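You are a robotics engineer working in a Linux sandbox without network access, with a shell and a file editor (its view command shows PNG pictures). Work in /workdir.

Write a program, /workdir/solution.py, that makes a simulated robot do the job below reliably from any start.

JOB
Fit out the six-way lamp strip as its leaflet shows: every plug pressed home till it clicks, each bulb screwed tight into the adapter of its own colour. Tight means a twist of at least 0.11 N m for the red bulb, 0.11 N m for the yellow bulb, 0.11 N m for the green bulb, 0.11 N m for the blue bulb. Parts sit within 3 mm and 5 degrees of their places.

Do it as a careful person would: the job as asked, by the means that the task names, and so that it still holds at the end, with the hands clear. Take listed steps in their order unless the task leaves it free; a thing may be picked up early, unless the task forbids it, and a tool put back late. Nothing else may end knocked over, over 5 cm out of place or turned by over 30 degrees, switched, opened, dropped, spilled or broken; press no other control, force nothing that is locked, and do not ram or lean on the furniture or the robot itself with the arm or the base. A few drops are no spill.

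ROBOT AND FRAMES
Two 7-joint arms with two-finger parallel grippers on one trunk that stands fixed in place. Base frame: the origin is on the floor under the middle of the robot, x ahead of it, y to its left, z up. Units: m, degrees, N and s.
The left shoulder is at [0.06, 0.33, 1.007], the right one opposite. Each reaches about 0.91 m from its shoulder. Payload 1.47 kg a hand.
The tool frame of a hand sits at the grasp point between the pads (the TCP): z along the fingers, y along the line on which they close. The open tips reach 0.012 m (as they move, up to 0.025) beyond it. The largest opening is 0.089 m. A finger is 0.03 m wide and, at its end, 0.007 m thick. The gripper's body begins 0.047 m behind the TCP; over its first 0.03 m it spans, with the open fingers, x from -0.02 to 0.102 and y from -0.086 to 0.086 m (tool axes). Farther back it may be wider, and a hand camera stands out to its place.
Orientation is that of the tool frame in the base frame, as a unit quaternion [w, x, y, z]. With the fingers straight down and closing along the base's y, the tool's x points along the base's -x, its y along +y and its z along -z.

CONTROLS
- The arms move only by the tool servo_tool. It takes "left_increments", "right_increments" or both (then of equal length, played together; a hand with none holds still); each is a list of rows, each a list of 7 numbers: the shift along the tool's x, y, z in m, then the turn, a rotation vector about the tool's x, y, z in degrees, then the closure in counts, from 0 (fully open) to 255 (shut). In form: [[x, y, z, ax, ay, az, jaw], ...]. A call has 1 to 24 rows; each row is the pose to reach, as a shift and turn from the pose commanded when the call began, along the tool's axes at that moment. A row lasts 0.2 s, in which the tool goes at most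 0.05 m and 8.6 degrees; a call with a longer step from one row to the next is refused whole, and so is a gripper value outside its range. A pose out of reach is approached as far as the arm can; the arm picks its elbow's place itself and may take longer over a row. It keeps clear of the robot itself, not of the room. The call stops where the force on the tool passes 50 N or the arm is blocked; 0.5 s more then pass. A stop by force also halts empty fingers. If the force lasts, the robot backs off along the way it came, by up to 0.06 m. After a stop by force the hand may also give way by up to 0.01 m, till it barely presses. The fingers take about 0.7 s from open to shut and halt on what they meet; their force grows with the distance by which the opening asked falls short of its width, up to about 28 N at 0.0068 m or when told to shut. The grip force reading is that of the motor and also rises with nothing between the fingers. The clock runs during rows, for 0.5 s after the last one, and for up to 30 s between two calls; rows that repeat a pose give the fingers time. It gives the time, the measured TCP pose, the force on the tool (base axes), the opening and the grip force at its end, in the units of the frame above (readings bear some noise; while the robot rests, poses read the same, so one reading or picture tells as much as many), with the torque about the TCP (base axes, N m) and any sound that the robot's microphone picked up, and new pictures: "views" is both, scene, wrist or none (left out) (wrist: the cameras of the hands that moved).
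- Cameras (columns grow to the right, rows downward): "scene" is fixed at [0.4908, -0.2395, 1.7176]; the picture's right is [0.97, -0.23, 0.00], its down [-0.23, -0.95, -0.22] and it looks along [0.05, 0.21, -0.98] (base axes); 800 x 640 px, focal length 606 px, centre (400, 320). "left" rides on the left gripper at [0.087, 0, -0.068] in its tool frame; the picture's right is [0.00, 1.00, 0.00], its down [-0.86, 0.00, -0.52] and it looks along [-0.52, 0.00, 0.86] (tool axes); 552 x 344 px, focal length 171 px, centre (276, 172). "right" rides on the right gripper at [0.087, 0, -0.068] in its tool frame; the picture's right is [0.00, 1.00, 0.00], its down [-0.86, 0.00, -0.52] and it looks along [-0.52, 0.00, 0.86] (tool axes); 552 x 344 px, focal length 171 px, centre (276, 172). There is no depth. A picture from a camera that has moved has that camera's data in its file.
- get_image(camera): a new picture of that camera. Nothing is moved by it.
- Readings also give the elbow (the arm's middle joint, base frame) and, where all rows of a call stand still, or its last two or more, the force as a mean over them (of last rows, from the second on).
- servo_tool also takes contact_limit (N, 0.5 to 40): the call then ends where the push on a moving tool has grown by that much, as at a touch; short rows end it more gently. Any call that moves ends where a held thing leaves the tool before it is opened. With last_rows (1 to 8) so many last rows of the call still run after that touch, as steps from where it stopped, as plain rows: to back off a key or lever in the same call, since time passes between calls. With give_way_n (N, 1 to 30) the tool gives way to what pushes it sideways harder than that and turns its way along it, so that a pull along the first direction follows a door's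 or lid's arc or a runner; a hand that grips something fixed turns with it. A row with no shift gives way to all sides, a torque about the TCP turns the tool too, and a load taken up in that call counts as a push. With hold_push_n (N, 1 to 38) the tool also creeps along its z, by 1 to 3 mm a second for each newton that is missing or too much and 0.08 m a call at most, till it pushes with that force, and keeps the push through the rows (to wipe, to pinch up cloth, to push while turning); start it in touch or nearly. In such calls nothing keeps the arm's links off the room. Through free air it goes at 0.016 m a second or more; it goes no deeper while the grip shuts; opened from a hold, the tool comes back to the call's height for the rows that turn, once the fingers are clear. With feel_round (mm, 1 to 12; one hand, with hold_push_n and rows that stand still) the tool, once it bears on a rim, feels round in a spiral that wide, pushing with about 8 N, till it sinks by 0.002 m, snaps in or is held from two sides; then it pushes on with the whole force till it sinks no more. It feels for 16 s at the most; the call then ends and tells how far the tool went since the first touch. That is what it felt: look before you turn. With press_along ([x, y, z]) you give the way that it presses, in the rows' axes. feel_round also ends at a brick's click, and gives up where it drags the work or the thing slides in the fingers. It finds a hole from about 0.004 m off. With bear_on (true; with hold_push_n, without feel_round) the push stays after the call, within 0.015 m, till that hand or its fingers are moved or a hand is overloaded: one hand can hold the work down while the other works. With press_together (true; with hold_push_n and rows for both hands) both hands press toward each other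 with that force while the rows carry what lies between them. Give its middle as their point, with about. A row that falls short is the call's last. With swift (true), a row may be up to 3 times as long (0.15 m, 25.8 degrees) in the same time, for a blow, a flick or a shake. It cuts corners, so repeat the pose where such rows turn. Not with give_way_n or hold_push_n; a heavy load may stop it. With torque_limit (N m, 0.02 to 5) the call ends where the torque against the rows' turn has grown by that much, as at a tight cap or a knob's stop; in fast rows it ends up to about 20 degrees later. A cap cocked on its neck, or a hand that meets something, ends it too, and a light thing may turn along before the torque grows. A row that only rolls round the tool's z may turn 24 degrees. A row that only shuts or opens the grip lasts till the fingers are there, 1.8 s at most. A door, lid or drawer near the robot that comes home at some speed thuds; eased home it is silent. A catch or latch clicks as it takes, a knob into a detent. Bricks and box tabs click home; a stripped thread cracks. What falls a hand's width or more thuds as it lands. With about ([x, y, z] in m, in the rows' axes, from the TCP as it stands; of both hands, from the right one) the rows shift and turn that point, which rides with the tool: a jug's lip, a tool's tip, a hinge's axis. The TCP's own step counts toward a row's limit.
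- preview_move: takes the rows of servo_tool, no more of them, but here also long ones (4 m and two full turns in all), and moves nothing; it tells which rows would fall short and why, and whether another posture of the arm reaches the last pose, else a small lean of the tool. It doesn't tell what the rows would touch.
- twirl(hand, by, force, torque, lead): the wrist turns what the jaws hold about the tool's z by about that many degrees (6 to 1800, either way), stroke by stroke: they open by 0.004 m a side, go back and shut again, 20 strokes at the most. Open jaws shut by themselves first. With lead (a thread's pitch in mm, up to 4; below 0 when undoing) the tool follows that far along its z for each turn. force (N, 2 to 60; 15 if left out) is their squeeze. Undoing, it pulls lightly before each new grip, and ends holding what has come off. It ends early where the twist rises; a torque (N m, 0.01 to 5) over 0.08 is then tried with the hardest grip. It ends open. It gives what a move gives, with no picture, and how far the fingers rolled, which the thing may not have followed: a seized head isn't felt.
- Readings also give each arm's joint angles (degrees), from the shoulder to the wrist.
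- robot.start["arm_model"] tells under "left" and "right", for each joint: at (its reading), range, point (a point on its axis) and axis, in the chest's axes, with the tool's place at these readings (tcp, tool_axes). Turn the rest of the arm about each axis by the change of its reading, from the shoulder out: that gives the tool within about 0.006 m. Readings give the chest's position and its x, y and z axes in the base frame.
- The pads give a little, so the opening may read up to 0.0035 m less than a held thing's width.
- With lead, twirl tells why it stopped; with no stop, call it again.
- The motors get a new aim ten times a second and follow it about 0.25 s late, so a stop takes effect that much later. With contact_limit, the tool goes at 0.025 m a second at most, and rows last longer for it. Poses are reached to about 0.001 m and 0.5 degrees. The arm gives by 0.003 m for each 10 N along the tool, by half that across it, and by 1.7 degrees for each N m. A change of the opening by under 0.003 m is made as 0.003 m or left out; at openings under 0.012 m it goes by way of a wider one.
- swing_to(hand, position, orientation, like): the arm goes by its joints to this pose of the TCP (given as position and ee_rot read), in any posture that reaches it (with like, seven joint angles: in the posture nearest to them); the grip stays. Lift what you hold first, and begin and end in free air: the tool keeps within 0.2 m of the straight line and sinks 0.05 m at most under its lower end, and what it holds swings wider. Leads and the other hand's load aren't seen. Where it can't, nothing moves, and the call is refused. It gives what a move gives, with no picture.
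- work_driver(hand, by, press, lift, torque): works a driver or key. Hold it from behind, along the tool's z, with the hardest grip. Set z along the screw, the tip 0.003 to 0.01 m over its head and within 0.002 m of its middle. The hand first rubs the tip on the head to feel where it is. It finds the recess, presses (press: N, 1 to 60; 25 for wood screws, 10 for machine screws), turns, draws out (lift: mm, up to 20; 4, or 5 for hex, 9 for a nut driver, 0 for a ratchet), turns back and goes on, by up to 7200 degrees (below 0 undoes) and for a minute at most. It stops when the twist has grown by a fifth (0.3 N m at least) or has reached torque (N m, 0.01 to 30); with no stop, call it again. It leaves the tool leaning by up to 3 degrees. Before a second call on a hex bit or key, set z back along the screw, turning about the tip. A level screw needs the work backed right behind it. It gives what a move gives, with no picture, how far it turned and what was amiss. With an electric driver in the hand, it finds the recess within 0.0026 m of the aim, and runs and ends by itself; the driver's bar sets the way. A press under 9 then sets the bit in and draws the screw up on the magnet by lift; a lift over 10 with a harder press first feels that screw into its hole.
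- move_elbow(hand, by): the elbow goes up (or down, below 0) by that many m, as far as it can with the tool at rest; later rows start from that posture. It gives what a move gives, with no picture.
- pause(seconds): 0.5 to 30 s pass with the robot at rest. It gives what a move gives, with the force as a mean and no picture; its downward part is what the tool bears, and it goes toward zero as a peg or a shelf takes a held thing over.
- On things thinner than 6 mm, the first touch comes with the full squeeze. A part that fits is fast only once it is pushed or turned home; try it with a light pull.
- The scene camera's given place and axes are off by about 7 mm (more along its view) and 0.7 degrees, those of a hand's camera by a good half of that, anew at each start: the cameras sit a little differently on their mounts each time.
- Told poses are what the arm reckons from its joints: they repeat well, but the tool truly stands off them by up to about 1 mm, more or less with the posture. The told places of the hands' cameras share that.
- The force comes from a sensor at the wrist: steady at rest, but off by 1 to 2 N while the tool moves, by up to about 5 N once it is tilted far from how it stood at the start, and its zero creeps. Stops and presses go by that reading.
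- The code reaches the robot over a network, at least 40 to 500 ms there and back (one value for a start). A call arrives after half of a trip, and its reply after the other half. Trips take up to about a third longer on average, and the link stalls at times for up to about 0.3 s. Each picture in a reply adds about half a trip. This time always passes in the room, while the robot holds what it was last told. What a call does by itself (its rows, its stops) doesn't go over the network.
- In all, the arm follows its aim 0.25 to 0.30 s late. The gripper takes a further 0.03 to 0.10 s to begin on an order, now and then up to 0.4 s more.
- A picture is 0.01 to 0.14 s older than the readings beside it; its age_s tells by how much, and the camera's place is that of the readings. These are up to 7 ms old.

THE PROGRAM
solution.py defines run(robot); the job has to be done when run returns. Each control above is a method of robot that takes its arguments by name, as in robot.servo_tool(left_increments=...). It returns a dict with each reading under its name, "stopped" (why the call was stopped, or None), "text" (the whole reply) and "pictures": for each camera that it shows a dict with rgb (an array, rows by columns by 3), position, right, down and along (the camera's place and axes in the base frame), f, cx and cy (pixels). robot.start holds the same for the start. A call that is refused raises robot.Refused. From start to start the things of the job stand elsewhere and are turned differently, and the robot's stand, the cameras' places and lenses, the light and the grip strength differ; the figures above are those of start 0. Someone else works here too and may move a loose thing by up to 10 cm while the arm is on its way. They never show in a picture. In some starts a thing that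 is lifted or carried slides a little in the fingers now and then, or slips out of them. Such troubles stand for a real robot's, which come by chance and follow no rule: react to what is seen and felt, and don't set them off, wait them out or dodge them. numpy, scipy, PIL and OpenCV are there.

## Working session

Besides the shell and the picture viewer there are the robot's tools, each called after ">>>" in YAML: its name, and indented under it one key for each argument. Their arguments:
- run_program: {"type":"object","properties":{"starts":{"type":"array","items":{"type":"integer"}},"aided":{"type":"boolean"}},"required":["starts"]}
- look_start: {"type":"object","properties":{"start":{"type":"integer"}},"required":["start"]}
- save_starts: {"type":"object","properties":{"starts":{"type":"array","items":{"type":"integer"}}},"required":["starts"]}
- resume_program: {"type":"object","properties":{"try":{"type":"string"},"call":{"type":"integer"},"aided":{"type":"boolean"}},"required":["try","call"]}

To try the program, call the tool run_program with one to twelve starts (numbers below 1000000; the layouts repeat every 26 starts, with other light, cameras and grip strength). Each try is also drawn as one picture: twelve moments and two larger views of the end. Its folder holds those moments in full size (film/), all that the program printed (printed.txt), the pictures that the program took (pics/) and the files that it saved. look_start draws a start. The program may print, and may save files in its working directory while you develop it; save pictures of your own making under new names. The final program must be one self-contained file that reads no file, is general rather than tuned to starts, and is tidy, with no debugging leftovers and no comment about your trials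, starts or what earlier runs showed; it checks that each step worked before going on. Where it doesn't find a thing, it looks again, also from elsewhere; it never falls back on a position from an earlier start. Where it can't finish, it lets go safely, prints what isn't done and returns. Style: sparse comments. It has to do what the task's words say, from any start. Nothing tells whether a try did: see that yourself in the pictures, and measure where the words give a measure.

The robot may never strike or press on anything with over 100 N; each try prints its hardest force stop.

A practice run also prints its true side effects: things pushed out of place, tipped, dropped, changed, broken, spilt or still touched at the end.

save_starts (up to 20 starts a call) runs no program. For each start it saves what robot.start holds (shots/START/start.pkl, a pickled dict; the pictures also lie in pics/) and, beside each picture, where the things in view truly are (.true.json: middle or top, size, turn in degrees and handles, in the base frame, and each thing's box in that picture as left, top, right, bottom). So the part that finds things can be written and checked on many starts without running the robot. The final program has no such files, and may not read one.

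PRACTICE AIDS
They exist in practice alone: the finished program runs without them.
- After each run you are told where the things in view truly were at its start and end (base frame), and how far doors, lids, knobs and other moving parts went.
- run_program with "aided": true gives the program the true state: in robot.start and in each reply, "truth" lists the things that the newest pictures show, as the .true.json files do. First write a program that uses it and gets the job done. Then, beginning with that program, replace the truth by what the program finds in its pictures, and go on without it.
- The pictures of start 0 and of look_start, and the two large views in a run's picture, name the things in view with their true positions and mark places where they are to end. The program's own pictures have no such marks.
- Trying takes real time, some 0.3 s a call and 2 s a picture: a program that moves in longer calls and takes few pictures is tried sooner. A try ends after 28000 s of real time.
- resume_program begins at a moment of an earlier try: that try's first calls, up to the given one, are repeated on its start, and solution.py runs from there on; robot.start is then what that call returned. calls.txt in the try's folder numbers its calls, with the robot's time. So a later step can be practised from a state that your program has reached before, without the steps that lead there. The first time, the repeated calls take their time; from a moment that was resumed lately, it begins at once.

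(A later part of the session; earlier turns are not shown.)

```bash
cd /workdir && cat src/h_cell.py src/j_job.py
```

```text
# ---------------------------------------------------------------- looking and moving about

DOWN = np.diag([-1.0, 1, -1])


class Cell:
    """The robot, and what it knows of the bench and the parts."""

    def __init__(self, robot, parts):
        self.robot, self.parts = robot, parts
        self.readings = dict(robot.start)
        self.hands = [Hand(robot, name, self.readings) for name in ("left", "right")]
        self.mounts = {camera: np.zeros(6) for camera in ("left", "right", "scene")}
        self.bench, self.fitted = None, []
        self.views, self.gauge_views = [], []
        self.random = np.random.default_rng(0)

    def others(self, part=None):
        return [p for p in self.parts if p.pose and p is not part]

    def adapter(self, bulb):
        return next(p for p in self.parts if p.kind == "adapter" and p.colour == bulb.colour)

    def scenery(self, part=None):
        return self.bench.fixtures() + self.others(part)

    def obstacles(self, part=None):
        columns = [Box(Pose(hand.chain.shoulder), np.array([-0.07, -0.07, -0.27]), np.array([0.07, 0.07, -0.08]))
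                   for hand in self.hands]
        if not self.bench:
            return columns
        pins = [box for p in self.others(part) if not p.upright for box in p.pin_boxes()]
        return self.scenery(part) + pins + self.bench.surroundings() + columns

    def take_turn(self, hand):
        """Only one arm is over the bench at a time."""
        for other in self.hands:
            if other is not hand:
                self.park(other)

    def get_clear(self, hand, body):
        """Rise straight up from between things, so that the arm may swing."""
        rises = np.arange(0, 0.121, 0.01)
        room = body.room(hand.pose.p + np.outer(rises, EZ), [hand.pose.R] * len(rises), self.obstacles(), 0.02)
        if rise := rises[np.argmax(room > 0.006)]:
            hand.rise(rise)

    def go(self, hand, posture):
        body = Body(hand.gap, hand.load)
        self.get_clear(hand, body)
        for stride, rise in ((np.inf, 0), (1.0, 0), (0.7, 0.08)):
            route = hand.chain.route(hand.q, posture, body, self.obstacles(), bool(hand.load), stride, rise)
            if route is None:
                break
            with suppress(NoWay):
                for hop in route:
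                    hand.swing(hop)
                return
        raise NoWay("no clear way for the arm")

    def go_to_any(self, hand, poses, costs=0.0, then=None):
        poses = list(poses)
        q, cost = hand.chain.postures([(pose, pose) for pose in poses], hand.q, self.obstacles())
        cost += effort(hand.q, q) + np.reshape(costs, (-1, 1)) + (0 if then is None else effort(q, then))
        for k in np.argsort(cost, axis=None)[:5]:
            if np.isfinite(cost.flat[k]):
                with suppress(NoWay):
                    return self.go(hand, q.reshape(-1, 7)[k])
        raise NoWay("out of the arm's reach")

    def park(self, hand):
        if not hand.parked:
            side = np.sign(hand.chain.shoulder[1])
            spot = hand.chain.shoulder + 0.33 * heading(88 * side) + 0.09 * EZ
            self.go_to_any(hand, [Pose(spot, turn(EZ, 88 * side + by) @ DOWN) for by in range(-120, 121, 60)])
            hand.parked = True

    def aim_camera(self, hand, target, spots, then=None):
        """Bring the hand's camera to one of the spots, with the target in view above the fingers."""
        sight = hand.lens.R @ unit([0, -0.25, 1])
        held = along(hand.lens.p, sight).inverse()
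        poses = [along(spot, target - spot) @ level(0, 0, 0, roll) @ held for spot in spots for roll in range(0, 360, 30)]
        room = Body(hand.gap).room([p.p for p in poses], [p.R for p in poses], self.obstacles(), 0.02)
        clear = np.flatnonzero(room > 0.012)
        if not len(clear):
            raise NoWay("no room for the camera")
        self.take_turn(hand)
        self.go_to_any(hand, [poses[k] for k in clear], 0.25 * (clear // 12), then)

    def look_down(self, hand, target):
        inward = unit((hand.chain.shoulder - target) * [1, 1, 0])
        self.aim_camera(hand, target, [target + 0.24 * EZ + back * inward for back in (0.02, 0.08, 0.14)])

    def look(self, hand):
        view = hand.look(self.mounts[hand.name])
        held = [hand.load.moved(view.tool @ hand.load.pose)] if hand.load else []
        fit_bench([view], self.bench, self.mounts, self.others() + held, reaches=(4, 3, 2, 1.5, 1.5), free="arm")
        if view.matches < 15:
            view.place(self.mounts[hand.name])
        self.views = self.views[-3:] + [view]
        return view

    def overview(self):
        for hand in self.hands:
            self.park(hand)
        return View(self.robot.get_image(camera="scene")["pictures"]["scene"], "scene", self.mounts["scene"])

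    def set_up(self):
        for hand in self.hands:
            hand.jaw = 0.0
            hand.rise(max(hand.chain.shoulder[2] + 0.08 - hand.pose.p[2], 0))
        for _ in range(3):
            scene = self.overview()
            bench = find_bench(scene)
            if bench:
                break
        else:
            raise Setback("the rack and the strip are not in sight")
        self.bench, self.gauge_views = bench, [scene]
        self.gauge(min(self.hands, key=lambda hand: np.linalg.norm(hand.chain.shoulder - bench.rack.p)))
        self.recognise(self.gauge_views, self.parts)
        self.search()

    def gauge(self, hand):
        """Fit the bench and the cameras' mounts to pictures of the bench between the wide open fingers."""
        if any(view.camera == hand.name for view in self.gauge_views):
            return
        hand.set_gap(FULL_GAP)
        views = []
        for x in sorted((-0.1, 0.1), key=lambda x: np.linalg.norm(self.bench.rack.at([x, 0, 0]) - hand.pose.p)):
            self.look_down(hand, self.bench.rack.at([x, 0.07, 0]))
            views.append(hand.look(self.mounts[hand.name]))
        first = len(self.gauge_views) == 1
        bench = shift_bench(views, self.bench) if first else self.bench
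        bench, mounts = fit_bench(views, bench, self.mounts, self.others(), reaches=(9, 7, 5, 3, 2, 1.5))
        if sum(view.matches for view in views) < 100:
            raise Setback("the hand's camera does not make out the bench")
        if first:
            told = self.gauge_views[0].told
            mounts["scene"] = (told.inverse() @ bench.strip @ self.bench.strip.inverse() @ told).as_nudge()
        self.gauge_views += views
        self.bench, self.mounts = fit_bench(self.gauge_views, bench, mounts, self.others(), reaches=(6, 4, 3, 2, 1.5, 1.5))
        self.views = views

    def keyed_sites(self):
        """Places where a plug's pins can only stand one way."""
        return ([self.bench.rack @ Pose(p) for p in SLOTS]
                + [self.bench.strip @ level(*(p - depth * EZ), SOCKET_TURN) for p in SOCKETS for depth in (0.004, SOCKET_DEPTH)])

    def sites(self, part):
        """Places made for a part to stand in."""
        if part.shape.pins:
            return self.keyed_sites() + [self.bench.rack @ Pose(p) for p in HOLES]
        return ([self.bench.rack @ Pose(p - HOLE_DEPTH * EZ) for p in HOLES]
                + [p.mouth(turned) for p in self.fitted if p.kind == "adapter" for turned in (0, 360, THREAD_TURN)])

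    def recognise(self, views, wanted, near=None):
        """Place the wanted parts by these pictures, the surest first, no two in one spot."""
        settled = [p for p in self.others() if p not in wanted]
        solids, options = self.bench.fixtures() + settled, {}
        for part in wanted:
            if part.name not in options:
                options[part.name] = [c for v in views for c in candidates(v, part, self.bench, settled, self.sites(part), near)]
            options[part.name] += [part] * bool(part.pose)
        found = [refine(views, c, self.bench, solids) for guesses in options.values() for c in distinct(guesses, 9)]
        before = {part: part.pose for part in wanted}
        for part in wanted:
            part.pose = None
        for best in sorted(found, key=lambda c: -c.score):
            free = [p for p in wanted if p.name == best.name and not p.pose]
            if free and best.score > 0.45 and all(np.linalg.norm(p.centre - best.centre) > 0.033 for p in self.others()):
                part = min(free, key=lambda p: np.linalg.norm(before[p].p - best.pose.p) if before[p] else 1)
                self.settle(part, best.pose, before[part])

    def settle(self, part, pose, before):
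        """Take a new pose for the part, keeping what is still known of its pins."""
        keyed = [site for site in self.keyed_sites() if same_place(site, pose)]
        if not (before and same_place(before, pose)):
            part.inspected = part.pins_known = False
        if keyed or part.pins_known:
            pose, part.pins_known = along(pose.p, pose.z, (keyed[0] if keyed else before).R[:, 0]), True
        part.pose = pose

    def survey(self):
        """Find all loose parts anew."""
        self.views = []
        self.recognise([self.overview()], [p for p in self.parts if p not in self.fitted])
        self.search()

    def search(self):
        """Look for missing parts with the hands' cameras."""
        for x, y in ((-0.2, -0.05), (0.2, -0.05), (0.17, 0.15), (-0.17, 0.15)):
            missing = [p for p in self.parts if not p.pose]
            target = self.bench.rack.at([x, y, 0])
            hand = min(self.hands, key=lambda hand: np.linalg.norm(hand.chain.shoulder - target))
            if missing:
                self.gauge(hand)
                with suppress(NoWay):
                    self.look_down(hand, target)
                    self.recognise([self.look(hand)], missing)

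    def review(self, part):
        """Refit the part and its neighbours to the latest pictures; raise if one of them has gone."""
        for p in self.others():
            if p in self.fitted or np.linalg.norm(p.centre - part.centre) > 0.15:
                continue
            solids = self.scenery(p)
            if in_sight(self.views[-1], p, solids) > (0.4 if p is part else 0.8):
                found = refine(self.views, p, self.bench, solids)
                if not is_there(self.views[-1], found, solids):
                    raise Setback(f"the {p.name} is not where it was")
                p.pose = found.pose

    def inspect(self, hand, part, then):
        """Look closely at a part from two sides, which for a lying plug also shows how its pins are turned."""
        target = part.pose.at((0.015 if part.shape.pins else 0.04) * EZ)
        inward = unit((hand.chain.shoulder - target) * [1, 1, 0])
        footward = inward if part.upright else -unit(part.pose.z * [1, 1, 0])
        side = np.cross(EZ, footward)
        self.views = []
        for sign in sorted((-1, 1), key=lambda s: -s * side @ (hand.pose.p - target)):
            ways = [EZ + 0.35 * sign * side + 0.35 * part.shape.pins * footward + lean * inward for lean in (0, 0.3, 0.6)]
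            spots = [target + (far + 0.03 * part.upright) * unit(way) for way in ways for far in (0.14, 0.18)]
            self.aim_camera(hand, target, sorted(spots, key=lambda s: self.hidden(s, part)), then)
            self.look(hand)
        expected = part.pose
        self.recognise(self.views, [part], part.centre)
        if not part.pose:
            raise Setback(f"the {part.name} is not where it was")
        self.review(part)
        part.inspected = np.linalg.norm(part.pose.p - expected.p) < 0.025
        if part.shape.pins and not part.upright:
            part.pose, part.pins_known = pin_turn(self.views, part, self.scenery(part))[0], True

    def hidden(self, eye, part):
        line = np.linspace(part.pose.at(part.shape.foot / 2 * EZ), eye, 20)
        return clearance(line, 0, self.scenery(part), 0.005) < 0.002
# ---------------------------------------------------------------- the job

# The leaflet's steps: kind, colour and the sockets (from the left) that the part may go in.
LEAFLET = [[("night light", "lilac", (1, 4))] * 2,
           [("adapter", "red", (0,)), ("adapter", "yellow", (2,)), ("adapter", "green", (3,)), ("adapter", "blue", (5,))],
           [("bulb", "red", (0,))], [("bulb", "yellow", (2,))], [("bulb", "green", (3,))], [("bulb", "blue", (5,))]]
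MOST_SETBACKS, MOST_MOVES = 7, 14


def in_mouth(cell, part):
    return (part.kind == "bulb" and part.upright
            and np.linalg.norm(part.pose.p - cell.adapter(part).mouth(THREAD_TURN / 2).p) < 0.011)


def moves(cell, part, aside=False):
    """What can be done with a part: (cost, plan, action). aside: it only has to get out of the way."""
    solids = cell.obstacles(part)

    def luck():
        return cell.random.uniform(0, part.tries)

    if in_mouth(cell, part):
        plan = plan_turning(part, cell.hands, solids, luck)
        return [(plan.cost, plan, None)] if plan else []
    hole, rest = (hole_goal, stand_up), (rest_goal, lay_down)
    ways = [(6 if part.upright else 2, *hole)]
    if part.rests < 2 + part.tries:
        ways.append(((7 if part.upright else 4.5) + 2 * part.rests, *rest))
    if part.kind == "bulb" and not aside:
        ways.append((0, mouth_goal, stand_up))
    elif part.upright and not aside:
        ways += [(0, socket_goal, plug_in)] if part.pins_known else [(1, *rest), (5, socket_goal, plug_in)]
    found = []
    for detour, goal, action in sorted(ways, key=lambda way: way[0]):
        if all(detour + 0.8 < move[0] for move in found):
            if plan := plan_move(part, goal(cell, part), cell.hands, solids, luck):
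                found.append((plan.cost + detour, plan, action))
    return found


def is_in_the_way(cell, other, part, aside):
    if np.linalg.norm(other.centre - part.centre) < 0.1:
        return True
    pose, other.pose = other.pose, None
    helps = moves(cell, part, aside)
    other.pose = pose
    return bool(helps)


def next_move(cell, parts, aside):
    """The best move for one of the parts or, if they are hemmed in, for a loose neighbour."""
    found = []
    for part in sorted(parts, key=lambda p: not p.upright):
        if all(move[0] > 2.8 for move in found):
            found += [(cost + part.tries, *move) for cost, *move in moves(cell, part, aside)]
    loose = [p for p in cell.others() if p not in cell.fitted + parts]
    for other in sorted(loose, key=lambda p: min(np.linalg.norm(p.centre - q.centre) for q in parts)):
        if not found and any(is_in_the_way(cell, other, part, aside) for part in parts):
            found = moves(cell, other, aside=True)
    if not found:
        raise Setback("no way to take the " + " or the ".join(p.name for p in parts))
    return min(found, key=lambda move: move[0])[1:]


def advance(cell, parts, aside):
    plan, action = next_move(cell, parts, aside)
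    part = plan.part
    try:
        cell.gauge(plan.hand)
        if not part.inspected:
            cell.inspect(plan.hand, part, plan.posture)
            found = part.inspected and moves(cell, part, aside or part not in parts)
            if not found:
                return
            plan, action = min(found, key=lambda move: move[0])[1:]
            cell.gauge(plan.hand)
        if action:
            pick(cell, plan)
            action(cell, plan.hand, plan.goal)
        else:
            screw_in(cell, plan)
    except Setback:
        part.tries += 1
        raise


def boxed_in(cell):
    """The parts lying before the strip that will be hard to take once it is full."""
    plugs = [Part("adapter", "", cell.bench.strip @ Pose(p - SOCKET_DEPTH * EZ)) for p in SOCKETS]
    full = plugs + [Part("bulb", "", plugs[p.sockets[0]].mouth()) for p in cell.parts if p.kind == "bulb"]
    stuck = [p for p in cell.others() if not p.upright and cell.bench.rack.local(p.centre)[1] > RACK_HALF[1]]

    def comes_free(part):
        solids = cell.bench.fixtures() + cell.bench.surroundings() + full + [p for p in stuck if p is not part]
        plan = plan_move(part, rest_goal(cell, part, []), cell.hands, solids, lambda: 0)
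        return plan and plan.cost < 4.5

    while free := next(filter(comes_free, stuck), None):
        stuck.remove(free)
    return stuck


def recover(cell):
    for hand in cell.hands:
        unload(cell, hand)
    cell.survey()


def kit():
    steps = [[Part(kind, colour) for kind, colour, _ in step] for step in LEAFLET]
    for step, entries in zip(steps, LEAFLET):
        for part, (_, _, sockets) in zip(step, entries):
            part.sockets = sockets
    return steps


def complete(cell, to_do, size, aside=False):
    """Work on the parts that to_do gives until there are none or it has gone wrong too often."""
    setbacks, unsure = 0, False
    for _ in range(MOST_MOVES * size):
        try:
            if unsure:
                recover(cell)
            pending, unsure = to_do(), False
            if not pending:
                return True
            if not any(p.pose for p in pending):
                raise Setback("not found: " + ", ".join(p.name for p in pending))
            advance(cell, [p for p in pending if p.pose], aside)
        except Setback as setback:
            print(setback)
            setbacks, unsure = setbacks + 1, True
            if setbacks > (2 if aside else MOST_SETBACKS + size):
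                break
    return False


def work(cell, steps):
    if not (cell.fitted or complete(cell, lambda: boxed_in(cell), 1, aside=True)):
        recover(cell)
    return all(complete(cell, lambda: [p for p in step if p not in cell.fitted], len(step)) for step in steps)


def run(robot):
    steps = kit()
    cell = Cell(robot, sum(steps, []))
    cell.set_up()
    work(cell, steps)
    for hand in cell.hands:
        with suppress(Setback):
            unload(cell, hand)
            cell.park(hand)
    left = [p.name for p in cell.parts if p not in cell.fitted]
    print("Not done: " + ", ".join(left) if left else "The lamp strip is fitted out.")
```

```bash
cd /workdir && cat src/i_handling.py; cat exp/dev.py
```

```text
# ---------------------------------------------------------------- handling

TIGHT = 0.155


def hole_goal(cell, part):
    sites = [cell.bench.rack @ Pose(p - (0 if part.shape.pins else HOLE_DEPTH) * EZ) for p in HOLES]
    free = [s for s in sites if clearance(s.p + np.outer([0.02, 0.045], EZ), 0.026, cell.others(part), 0.01) > 0
            and not (part.pose and np.linalg.norm(s.p - part.pose.p) < 0.008)]
    return Goal(free, side_holds(part, TOP_SLANTS if part.pose and part.upright else SIDE_SLANTS),
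                PIN_LENGTH if part.shape.pins else HOLE_DEPTH)


def mouth_goal(cell, part):
    return Goal([cell.adapter(part).mouth()], side_holds(part, TOP_SLANTS if part.upright else STEM_SLANTS), THREAD_DEPTH)


def socket_goal(cell, part):
    homes = [cell.bench.strip @ level(*(SOCKETS[k] - SOCKET_DEPTH * EZ), SOCKET_TURN) for k in part.sockets]
    free = [h for h in homes if all(np.linalg.norm(h.p - p.pose.p) > 0.025 for p in cell.others(part))]
    return Goal(free, side_holds(part, TOP_SLANTS), PIN_LENGTH + SOCKET_DEPTH - 0.005, keyed=True, sweep=30)


def rest_goal(cell, part, others=None):
    """The roomiest places to lay a part down on the rack, away from its holes."""
    shape, rack = part.shape, cell.bench.rack
    others = cell.others(part) if others is None else others
    sites = [laid(part, rack.at([x + way * (shape.grip - (shape.top + shape.foot) / 2), y, shape.radius]),
                  bearing(way * rack.R[:, 0])).pose for x in (-0.156, 0, 0.156) for y in (-0.03, 0.03) for way in (1, -1)]
    axis = np.outer(np.linspace(shape.foot + 0.01, shape.top - 0.01, 4), EZ)
    room = clearance(np.array([site.at(axis) for site in sites]), shape.radius, others, 0.03)
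    return Goal([site for site, r in zip(sites, room) if r > max(0.008, room.max() - 0.006)],
                [*side_holds(part, ANY_SLANTS, ANY_DEPTHS), *end_holds(part)], 0.014)


def holding(hand):
    return -0.006 < hand.gap - hand.load.width < 0.003


def centred(load):
    """The load once the jaws have drawn it to their middle."""
    shape, pose = load.shape, load.pose
    if load.endwise:
        return load.moved(pose.shifted(-load.span.mean() * EY))
    centre = load.centre * [1, 0, 1]
    axis = unit(centre - pose.p if load.kind == "bulb" else pose.z * [1, 0, 1])
    return load.moved(along(centre - shape.grip * axis, axis, pose.R[:, 0]))


def secure(hand):
    """Whether the pads still bear on the load's full width."""
    x, _, z = hand.load.pose.at(np.outer(np.linspace(*hand.load.shape.waist, 20), EZ)).T
    return ((np.abs(x) < 0.013) & (z < tip_reach(hand.gap) + 0.001)).mean() > 0.12


def grasp(cell, plan):
    """Shut the fingers on the part where it is. Gives the arm's drift there."""
    hand, part = plan.hand, plan.part
    planned = part.moved(part.pose)
    cell.take_turn(hand)
    hand.set_gap(plan.opening)
    cell.go(hand, plan.posture)
    view = cell.look(hand)
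    cell.review(part)
    swivel = Rotation.align_vectors([part.pose.z], [planned.pose.z])[0].as_matrix()
    tool = Pose(part.centre + swivel @ (plan.tool.p - planned.centre), swivel @ plan.tool.R)
    if np.linalg.norm(tool.p - plan.tool.p) > 0.012:
        raise Setback(f"the {part.name} has moved")
    aim = view.drift.inverse() @ tool
    hand.follow([aim @ Pose(-back * EZ) for back in np.linspace(APPROACH - 0.004, 0, 11)] + [aim], contact_limit=6)
    if np.linalg.norm(hand.pose.p - aim.p) < 0.004:
        hand.set_gap(0)
    hand.load = centred(part.moved((view.drift @ hand.pose).inverse() @ part.pose))
    if hand.jaw < 255 or not holding(hand):
        hand.load = None
        hand.set_gap(plan.opening)
        hand.move(hand.aim @ Pose(-APPROACH * EZ), 0.01)
        raise Setback(f"the fingers did not get hold of the {part.name}")
    hand.part, part.pose, cell.views = part, None, []
    return view.drift


def pick(cell, plan):
    hand, name = plan.hand, plan.part.name
    grasp(cell, plan)
    hand.rise(LIFT)
    check_load(cell, hand)
    if not (plan.goal.lying or secure(hand)):
        put_down_here(cell, hand)
        raise Setback(f"the {name} was sliding out of the fingers")


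def check_load(cell, hand):
    """Measure how the part sits in the hand. Gives the arm's drift."""
    if not holding(hand):
        raise Setback(f"the {hand.load.name} slipped from the fingers")
    view = cell.look(hand)
    if hand.load.endwise:
        return view.drift
    seen = fit_load(view, hand.load)
    # Seen from its top, a plug's depth and lean show less exactly than they are known from the grasp.
    slack = 0.004 if seen.shape.pins and hand.load.pose.z[2] < -0.75 else 0
    if seen.score > 0.35 and np.linalg.norm(seen.tip - hand.load.tip) > slack:
        hand.load.pose = seen.pose
    return view.drift


def bring(cell, hand, goal):
    """Bring the load above one of the goal's sites. Gives the pose it is to have there."""
    solids = cell.obstacles()
    seats = [s for s in goal.seats(hand.load, solids) if not goal.keyed or s[3] % 180 == 0]
    seats = within_reach(hand, seats, 30)
    if seats:
        q, cost = hand.chain.postures([goal.station(*s[1:3]) for s in seats], hand.q, solids)
        cost += effort(hand.q, q) + np.array([[s[0] + np.linalg.norm(s[1].p - hand.pose.p)] for s in seats])
        for i, k in zip(*np.unravel_index(np.argsort(cost, axis=None)[:5], cost.shape)):
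            if np.isfinite(cost[i, k]):
                with suppress(NoWay):
                    cell.go(hand, q[i, k])
                    return seats[i][2]
    raise NoWay(f"no way to bring the {hand.load.name} to its place")


def carry(cell, hand, goal):
    """As bring, but again if the load shifts on the way. Also gives the arm's drift at the site."""
    for _ in range(3):
        before = hand.load.moved(hand.load.pose)
        pose, drift = bring(cell, hand, goal), check_load(cell, hand)
        if angle_between(before.pose.z, hand.load.pose.z) < 8 and np.linalg.norm(before.centre - hand.load.centre) < 0.007:
            return pose, drift
    raise Setback(f"the {hand.load.name} keeps sliding in the fingers")


def lower(hand, seat, gently_at, last=-0.004):
    """Go down to the seat until something is felt, slowly near the given heights. Gives the height left."""
    hand.ease()
    height, poses = (hand.aim.p - seat.p)[2], []
    while not poses or height > last and len(poses) < 24:
        above = min([height - h - 0.0035 for h in gently_at if h - 0.004 < height] + [1])
        height -= np.clip(above, 0.0012, 0.005)
        poses.append(seat.shifted(height * EZ))
    hand.follow(poses, contact_limit=3)
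    return (hand.pose.p - seat.p)[2]


def let_go(cell, hand, pose):
    shape = hand.load.shape
    hand.set_gap(loose_gap(hand.load))
    hand.part.pose, hand.part, hand.load, cell.views = pose, None, None, []
    hand.rise(shape.top - shape.grip + 0.028)


def put_down_here(cell, hand):
    hand.part.inspected = False
    low = hand.aim.shifted((cell.bench.table + hand.load.shape.radius - hand.aim.at(hand.load.centre)[2]) * EZ)
    for _ in range(3):
        if lower(hand, low, []) < 0 or hand.readings["stopped"]:
            break
    let_go(cell, hand, hand.pose @ hand.load.pose)


def lay_down(cell, hand, goal):
    pose, drift = carry(cell, hand, goal)
    hand.part.rests, hand.part.inspected = hand.part.rests + 1, False
    lower(hand, drift.inverse() @ pose @ hand.load.pose.inverse(), [0], -0.006)
    let_go(cell, hand, pose)


def set_in(cell, hand, goal):
    """Stand the load in a hole, trying beside it where its foot catches on the rim. Gives its pose there."""
    pose, drift = carry(cell, hand, goal)
    seat = drift.inverse() @ pose @ hand.load.pose.inverse()
    outward = unit(np.cross(seat.R[:, 1], EZ))
    if hand.load.shape.pins:
        probes = [k * 2.4 * pose.R[:, 0] for k in (0, 1, -1, 2, -2)] + [k * outward for k in (4, -4, 7, -7)]
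    else:
        probes = [k * outward for k in (0, 4, -4, 9, -9)] + [k * seat.R[:, 1] for k in (3, -3)]
    for shift in probes:
        if lower(hand, seat.shifted(shift * MM), [goal.depth, 0]) < 0.006:
            return pose
        hand.rise(max(0.004, seat.p[2] + goal.depth + 0.003 - hand.pose.p[2]))
    hand.rise(0.01)
    raise Setback(f"the {hand.load.name} does not go in")


def stand_up(cell, hand, goal):
    let_go(cell, hand, set_in(cell, hand, goal))


def find_holes(hand, home):
    """Twist the plug on the socket's floor, at one spot after another, until its pins drop in."""
    def height():
        return (hand.pose @ hand.load.pose).p[2] - home.p[2]

    for x, y in ((0, 0), (0, -3), (0, 3), (3, 0), (-3, 0)):
        seat = home @ level(x * MM, y * MM, 0, 20) @ hand.load.pose.inverse()
        hand.move(seat.shifted((PIN_LENGTH + 0.005) * EZ))
        floor = lower(hand, seat, [PIN_LENGTH, PIN_LENGTH - 0.004], PIN_LENGTH - 0.008)
        if not hand.press(5, np.linspace(0, 40, 21), torque_limit=0.06, give_way_n=2):
            hand.press(9, [-2, -4, -6, -6, -6, -6], torque_limit=0.1, give_way_n=2)
            if height() < floor - 0.0035 or height() < PIN_LENGTH - 0.0045:
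                return True
        hand.rise(PIN_LENGTH + 0.005 - height())
    return False


def plug_in(cell, hand, goal):
    part, (pose, drift) = hand.part, carry(cell, hand, goal)
    if not find_holes(hand, drift.inverse() @ pose):
        part.pins_known = False
        raise Setback(f"the pins of the {part.name} do not find their holes")
    for force in (26, 32, 38):
        hand.press(force, np.clip(-15 * hand.twist(), -5, 5) * np.minimum(np.arange(1, 9) / 2, 1), give_way_n=3)
        if hand.heard("snap"):
            let_go(cell, hand, pose)
            return cell.fitted.append(part)
    hand.rise(goal.depth + HOVER)
    raise Setback(f"the {part.name} did not click")


def tighten(hand, centre):
    """Turn on in small steps. True once the twist is there, False if it does not come."""
    rest, step = hand.twist(), 3
    for _ in range(6):
        hand.follow([about(centre, EZ, -step * t) @ hand.aim for t in (0.5, 1, 1, 1)])
        missing = TIGHT - (hand.twist() - rest)
        if missing < 0:
            return True
        step = np.clip(100 * missing + 2, 2, 6)
    return False


def screw_in(cell, plan):
    hand, part, sweep = plan.hand, plan.part, plan.goal.sweep
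    drift = grasp(cell, plan)
    middle = hand.pose
    centre = middle.at(hand.load.centre)
    stand = along(centre - part.shape.grip * EZ, EZ)
    hand.load.pose = middle.inverse() @ stand
    turned, span, resists, tight = 0, sweep, False, False
    try:
        while turned < 1.5 * THREAD_TURN:
            before = hand.pose
            if resists:
                tight, resists = tighten(hand, centre), False
            else:
                angles = np.linspace(0, span, 1 + int(np.ceil(span / 6.5)))[1:]
                resists = not hand.press(3 + 3 * min(part.tries, 2), angles, torque_limit=0.06, give_way_n=2)
            turned -= Rotation.from_matrix(hand.pose.R @ before.R.T).as_rotvec(degrees=True)[2] - 5 * resists
            if tight:
                break
            hand.set_gap(loose_gap(hand.load))
            hand.move((about(centre, EZ, sweep) @ middle).shifted(-THREAD_LEAD * min(turned, THREAD_TURN) / 360 * EZ))
            hand.set_gap(0)
            span = 2 * sweep
            if not holding(hand):
                break
    finally:
        let_go(cell, hand, drift @ stand.shifted(-THREAD_LEAD * min(turned, THREAD_TURN) / 360 * EZ))
    if not tight:
        raise Setback(f"the {part.name} does not get tight")
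    cell.fitted.append(part)


def unload(cell, hand):
    """Put down what the hand still holds: in a hole, on the rack, or else where it is."""
    for goal, action in ((hole_goal, stand_up), (rest_goal, lay_down)):
        if hand.load and holding(hand):
            with suppress(Setback):
                action(cell, hand, goal(cell, hand.part))
    if hand.load and holding(hand):
        put_down_here(cell, hand)
    hand.part = hand.load = None
import pickle,time,os
np.set_printoptions(precision=1,suppress=True,linewidth=250)
class Proxy:
    def __init__(s,r,n=0): s.r=r; s.n=n; s.start=r.start; s.Refused=r.Refused; s.t=0; s.truth=None; s.log=open('log.txt','w'); s.pics=open('pics.pkl','wb')
    def __getattr__(s,k):
        def f(**a):
            try: o=getattr(s.r,k)(**a)
            except s.r.Refused as e: say('REFUSED',k,e); raise
            s.n+=1
            if k=='get_image': s.truth=o.get('truth'); s.pic=o['pictures'][a['camera']]; return o
            s.t=o['t']; h=a.get('hand') or [x for x in a if 'incr' in x][0].split('_')[0]
            ex=[l[:170].replace('the commanded pose is now the measured one','').replace('the force on the tool changed by as much as was asked','force') for l in o['text'].split('\n') if not l.startswith(('t:','left','right','chest'))]
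            opt={x:v for x,v in a.items() if x in('contact_limit','hold_push_n','torque_limit','feel_round','swift')}
            print('    ',s.n,o['t'],h[0],k[:5],len(a.get(h+'_increments',[])),*opt.items(),np.array(o[h+'_position'])*1e3,'g',round(o[h+'_finger_gap']*1e3,1),'F',o[h+'_force'],'T',o[h+'_wrist_torque'],np.rint(o[h+'_joint angles']).astype(int) if k=='swing_to' else '',*ex,file=s.log,flush=True)
            return o
        return f
PX=None
def say(*a):
    if PX: print(PX.n,round(PX.t),*a,file=PX.log,flush=True)
def tname(p): return 'dome night light' if p.kind=='night light' else f'{p.colour} bulb'+' adapter'*(p.kind=='adapter')
def err(p,pose=None):
    pose=pose or p.pose; m=pose.at(EZ*(p.shape.top+p.shape.foot)/2); T=[t for t in (PX.truth or []) if t['name']==tname(p)]
    s=f'{p.name} {m*1e3} tilt {angle_between(pose.z,EZ):.0f}'
    if not T: return s
    t=min(T,key=lambda t:np.linalg.norm(m-t['centre']))
    return s+f' ERR {(m-t["centre"])*1e3} tilt {t["tilt"]} yaw {t["yaw"]} pins {bearing(pose.R[:,0]):.0f}/{np.degrees(np.arcsin(pose.R[2,0])):.0f}'
def hook(owner,name,before=None,after=None):
    f=getattr(owner,name) if owner else globals()[name]
    def g(*a,**k):
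        if before: before(*a,**k)
        t=time.process_time()
        try: r=f(*a,**k)
        except Setback as e:
            if not hasattr(e,'told'): e.told=1; say('SETBACK',e)
            raise
        if after: after(r,time.process_time()-t,*a,**k)
        return r
    setattr(owner,name,g) if owner else globals().__setitem__(name,g)
def state(c): return dict(bench=c.bench,mounts=c.mounts,parts=[(p.pose,p.tries,p in c.fitted) for p in c.parts],gauged=[v.camera for v in c.gauge_views],hands=[(h.aim,h.jaw,h.load and (h.load.kind,h.load.colour,h.load.pose),h.parked,h.lens) for h in c.hands],flags=[(p.inspected,p.pins_known,p.rests) for p in c.parts],held=[h.part and c.parts.index(h.part) for h in c.hands])
def plain(x):
    if isinstance(x,Pose): return {'P':(x.p,x.R)}
    if isinstance(x,Bench): return {'B':(plain(x.rack),plain(x.strip))}
    if isinstance(x,dict): return {k:plain(v) for k,v in x.items()}
    if isinstance(x,(list,tuple)): return [plain(v) for v in x]
    return x
def unplain(x):
    if isinstance(x,dict): return Pose(*x['P']) if 'P' in x else Bench(*map(unplain,x['B'])) if 'B' in x else {k:unplain(v) for k,v in x.items()}
    return [unplain(v) for v in x] if isinstance(x,list) else x
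def keep(c,v): pickle.dump(dict(n=PX.n,pic=PX.pic,cam=v.camera,gap=v.gap,truth=PX.truth,state=plain(state(c))),PX.pics); PX.pics.flush()
def checkpoint(c,*a,**k):
    pickle.dump((plain(state(c)),c.readings|{'pictures':{}},[{k:plain(x) for k,x in v.__dict__.items() if k not in('screens','masks')}|{'rgb':v.rgb.astype(np.float16)} for v in c.gauge_views] if not os.path.exists('g%d'%len(c.gauge_views)) else None),open(f'cp{PX.n}.pkl','wb')); open('g%d'%len(c.gauge_views),'a').write(f'{PX.n} '); say('== checkpoint')
def restore(c,folder,n):
    st,rd,gv=pickle.load(open(f'{folder}/cp{n}.pkl','rb')); st=unplain(st)
    gv=gv or pickle.load(open(f'{folder}/cp%s.pkl'%open(f'{folder}/g%d'%len(st['gauged'])).read().split()[0],'rb'))[2]
    c.bench,c.mounts=st['bench'],st['mounts']; c.readings.update(rd)
    for d in gv:
        v=View.__new__(View); v.__dict__.update(unplain(d)); v.rgb=v.rgb.astype(np.float32); v.masks={}; v.glare=np.float32(getattr(v,'glare',0*v.rgb[...,0])); v.screens=gripper_boxes(v.tool,v.gap,False) if v.tool else []; c.gauge_views.append(v)
    for p,(pose,tries,f) in zip(c.parts,st['parts']):
        p.pose,p.tries=pose,tries
        if f: c.fitted.append(p)
    for p,f in zip(c.parts,st.get('flags',[])): p.inspected,p.pins_known,p.rests=f
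    for h,(aim,jaw,load,parked,lens) in zip(c.hands,st['hands']): h.aim,h.jaw,h.load,h.parked,h.lens=aim,jaw,load and Part(*load),parked,lens
    for h,k in zip(c.hands,st.get('held',[None,None])): h.part=None if k is None else c.parts[k]
def slant(pl): z=pl.tool.R.T@pl.part.pose.z; return round(np.degrees(np.arctan2(z[0],-z[2])))
def hold(pl): l=pl.part.moved(pl.tool.inverse()@pl.part.pose); return ('END' if l.endwise else f'sl{slant(pl)} d{(tip_reach(2*l.shape.radius)-l.centre[2])*1e3:.0f}')+f' op{pl.opening*1e3:.0f}'
def install():
    hook(Cell,'look',after=lambda v,t,c,h:(keep(c,v),say(' look',v.matches,'drift',(v.drift.at(v.tool.at([0,0,.06]))-v.tool.at([0,0,.06]))*1e3)))
    hook(Cell,'overview',after=lambda v,t,c:keep(c,v))
    hook(Cell,'gauge',after=lambda r,t,c,h:t>.05 and say('gauge',h.name,c.bench.rack.p*1e3,round(bearing(c.bench.rack.R[:,0]),2),c.bench.rack.local(c.bench.strip.p)*1e3,c.mounts[h.name]*1e3,[v.matches for v in c.gauge_views],f'{t:.1f}s'))
    hook(Cell,'recognise',after=lambda r,t,c,v,w,*a:[say('  found',err(p) if p.pose else p.name+' MISSING') for p in w]+[say(f'  {t:.1f}s')])
    hook(Cell,'review',after=lambda r,t,c,p:say(' review',err(p)))
    hook(Cell,'inspect',after=lambda r,t,c,h,p,q:say(' inspect',err(p)))
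    hook(Cell,'go'); hook(Cell,'survey')
    hook(None,'next_move',after=lambda r,t,c,p,a:say('plan',(r[1] or screw_in).__name__,r[0].goal.sweep,r[0].part.name,r[0].hand.name,'cost %.2f'%r[0].cost,'slant',slant(r[0]),'roll %.0f'%np.degrees(np.arcsin(r[0].tool.R[2,1])),'open %.0f'%(r[0].opening*1e3),f'{t:.1f}s'))
    hook(None,'check_load',after=lambda v,t,c,h:say(' load',h.load.centre*1e3,h.load.pose.z*57.3,err(h.load,v@c.views[-1].tool@h.load.pose)))
    hook(None,'lower',after=lambda r,t,*a:say(' lower -> %.1f'%(r*1e3)))
    hook(None,'advance',before=checkpoint)
    hook(None,'pick',before=lambda c,p:say('NOTE pick',p.part.name,p.hand.name,'cost %.2f'%p.cost,hold(p),'->%.0f'%(p.goal.depth*1e3)))
    hook(None,'boxed_in',after=lambda r,t,c:say('NOTE boxed',[p.name for p in r],f'{t:.0f}s'))
    hook(None,'recover',before=checkpoint)
    hook(Hand,'twist',after=lambda r,t,h:say(' twist %.3f'%r))
    hook(None,'screw_in',after=lambda r,t,c,p:say('NOTE screwed',p.part.pose.p-c.adapter(p.part).mouth(720).p))
real_run=run
def run(robot):
    global PX
    install()
    if RESUME:
        robot.start['pictures']=pickle.load(open('/workdir/shots/0/start.pkl','rb'))['pictures']
        st,rd,_=pickle.load(open('/workdir/runs/%s/cp%d.pkl'%RESUME,'rb')); robot.start.update({k:v for k,v in rd.items() if k not in robot.start})
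        PX=Proxy(robot,RESUME[1]); steps=kit(); cell=Cell(PX,sum(steps,[])); restore(cell,'/workdir/runs/'+RESUME[0],RESUME[1]); ONWARD(cell,steps)
    else:
        PX=Proxy(robot); FROM_START(PX)
RESUME=None; FROM_START=real_run; ONWARD=work
```

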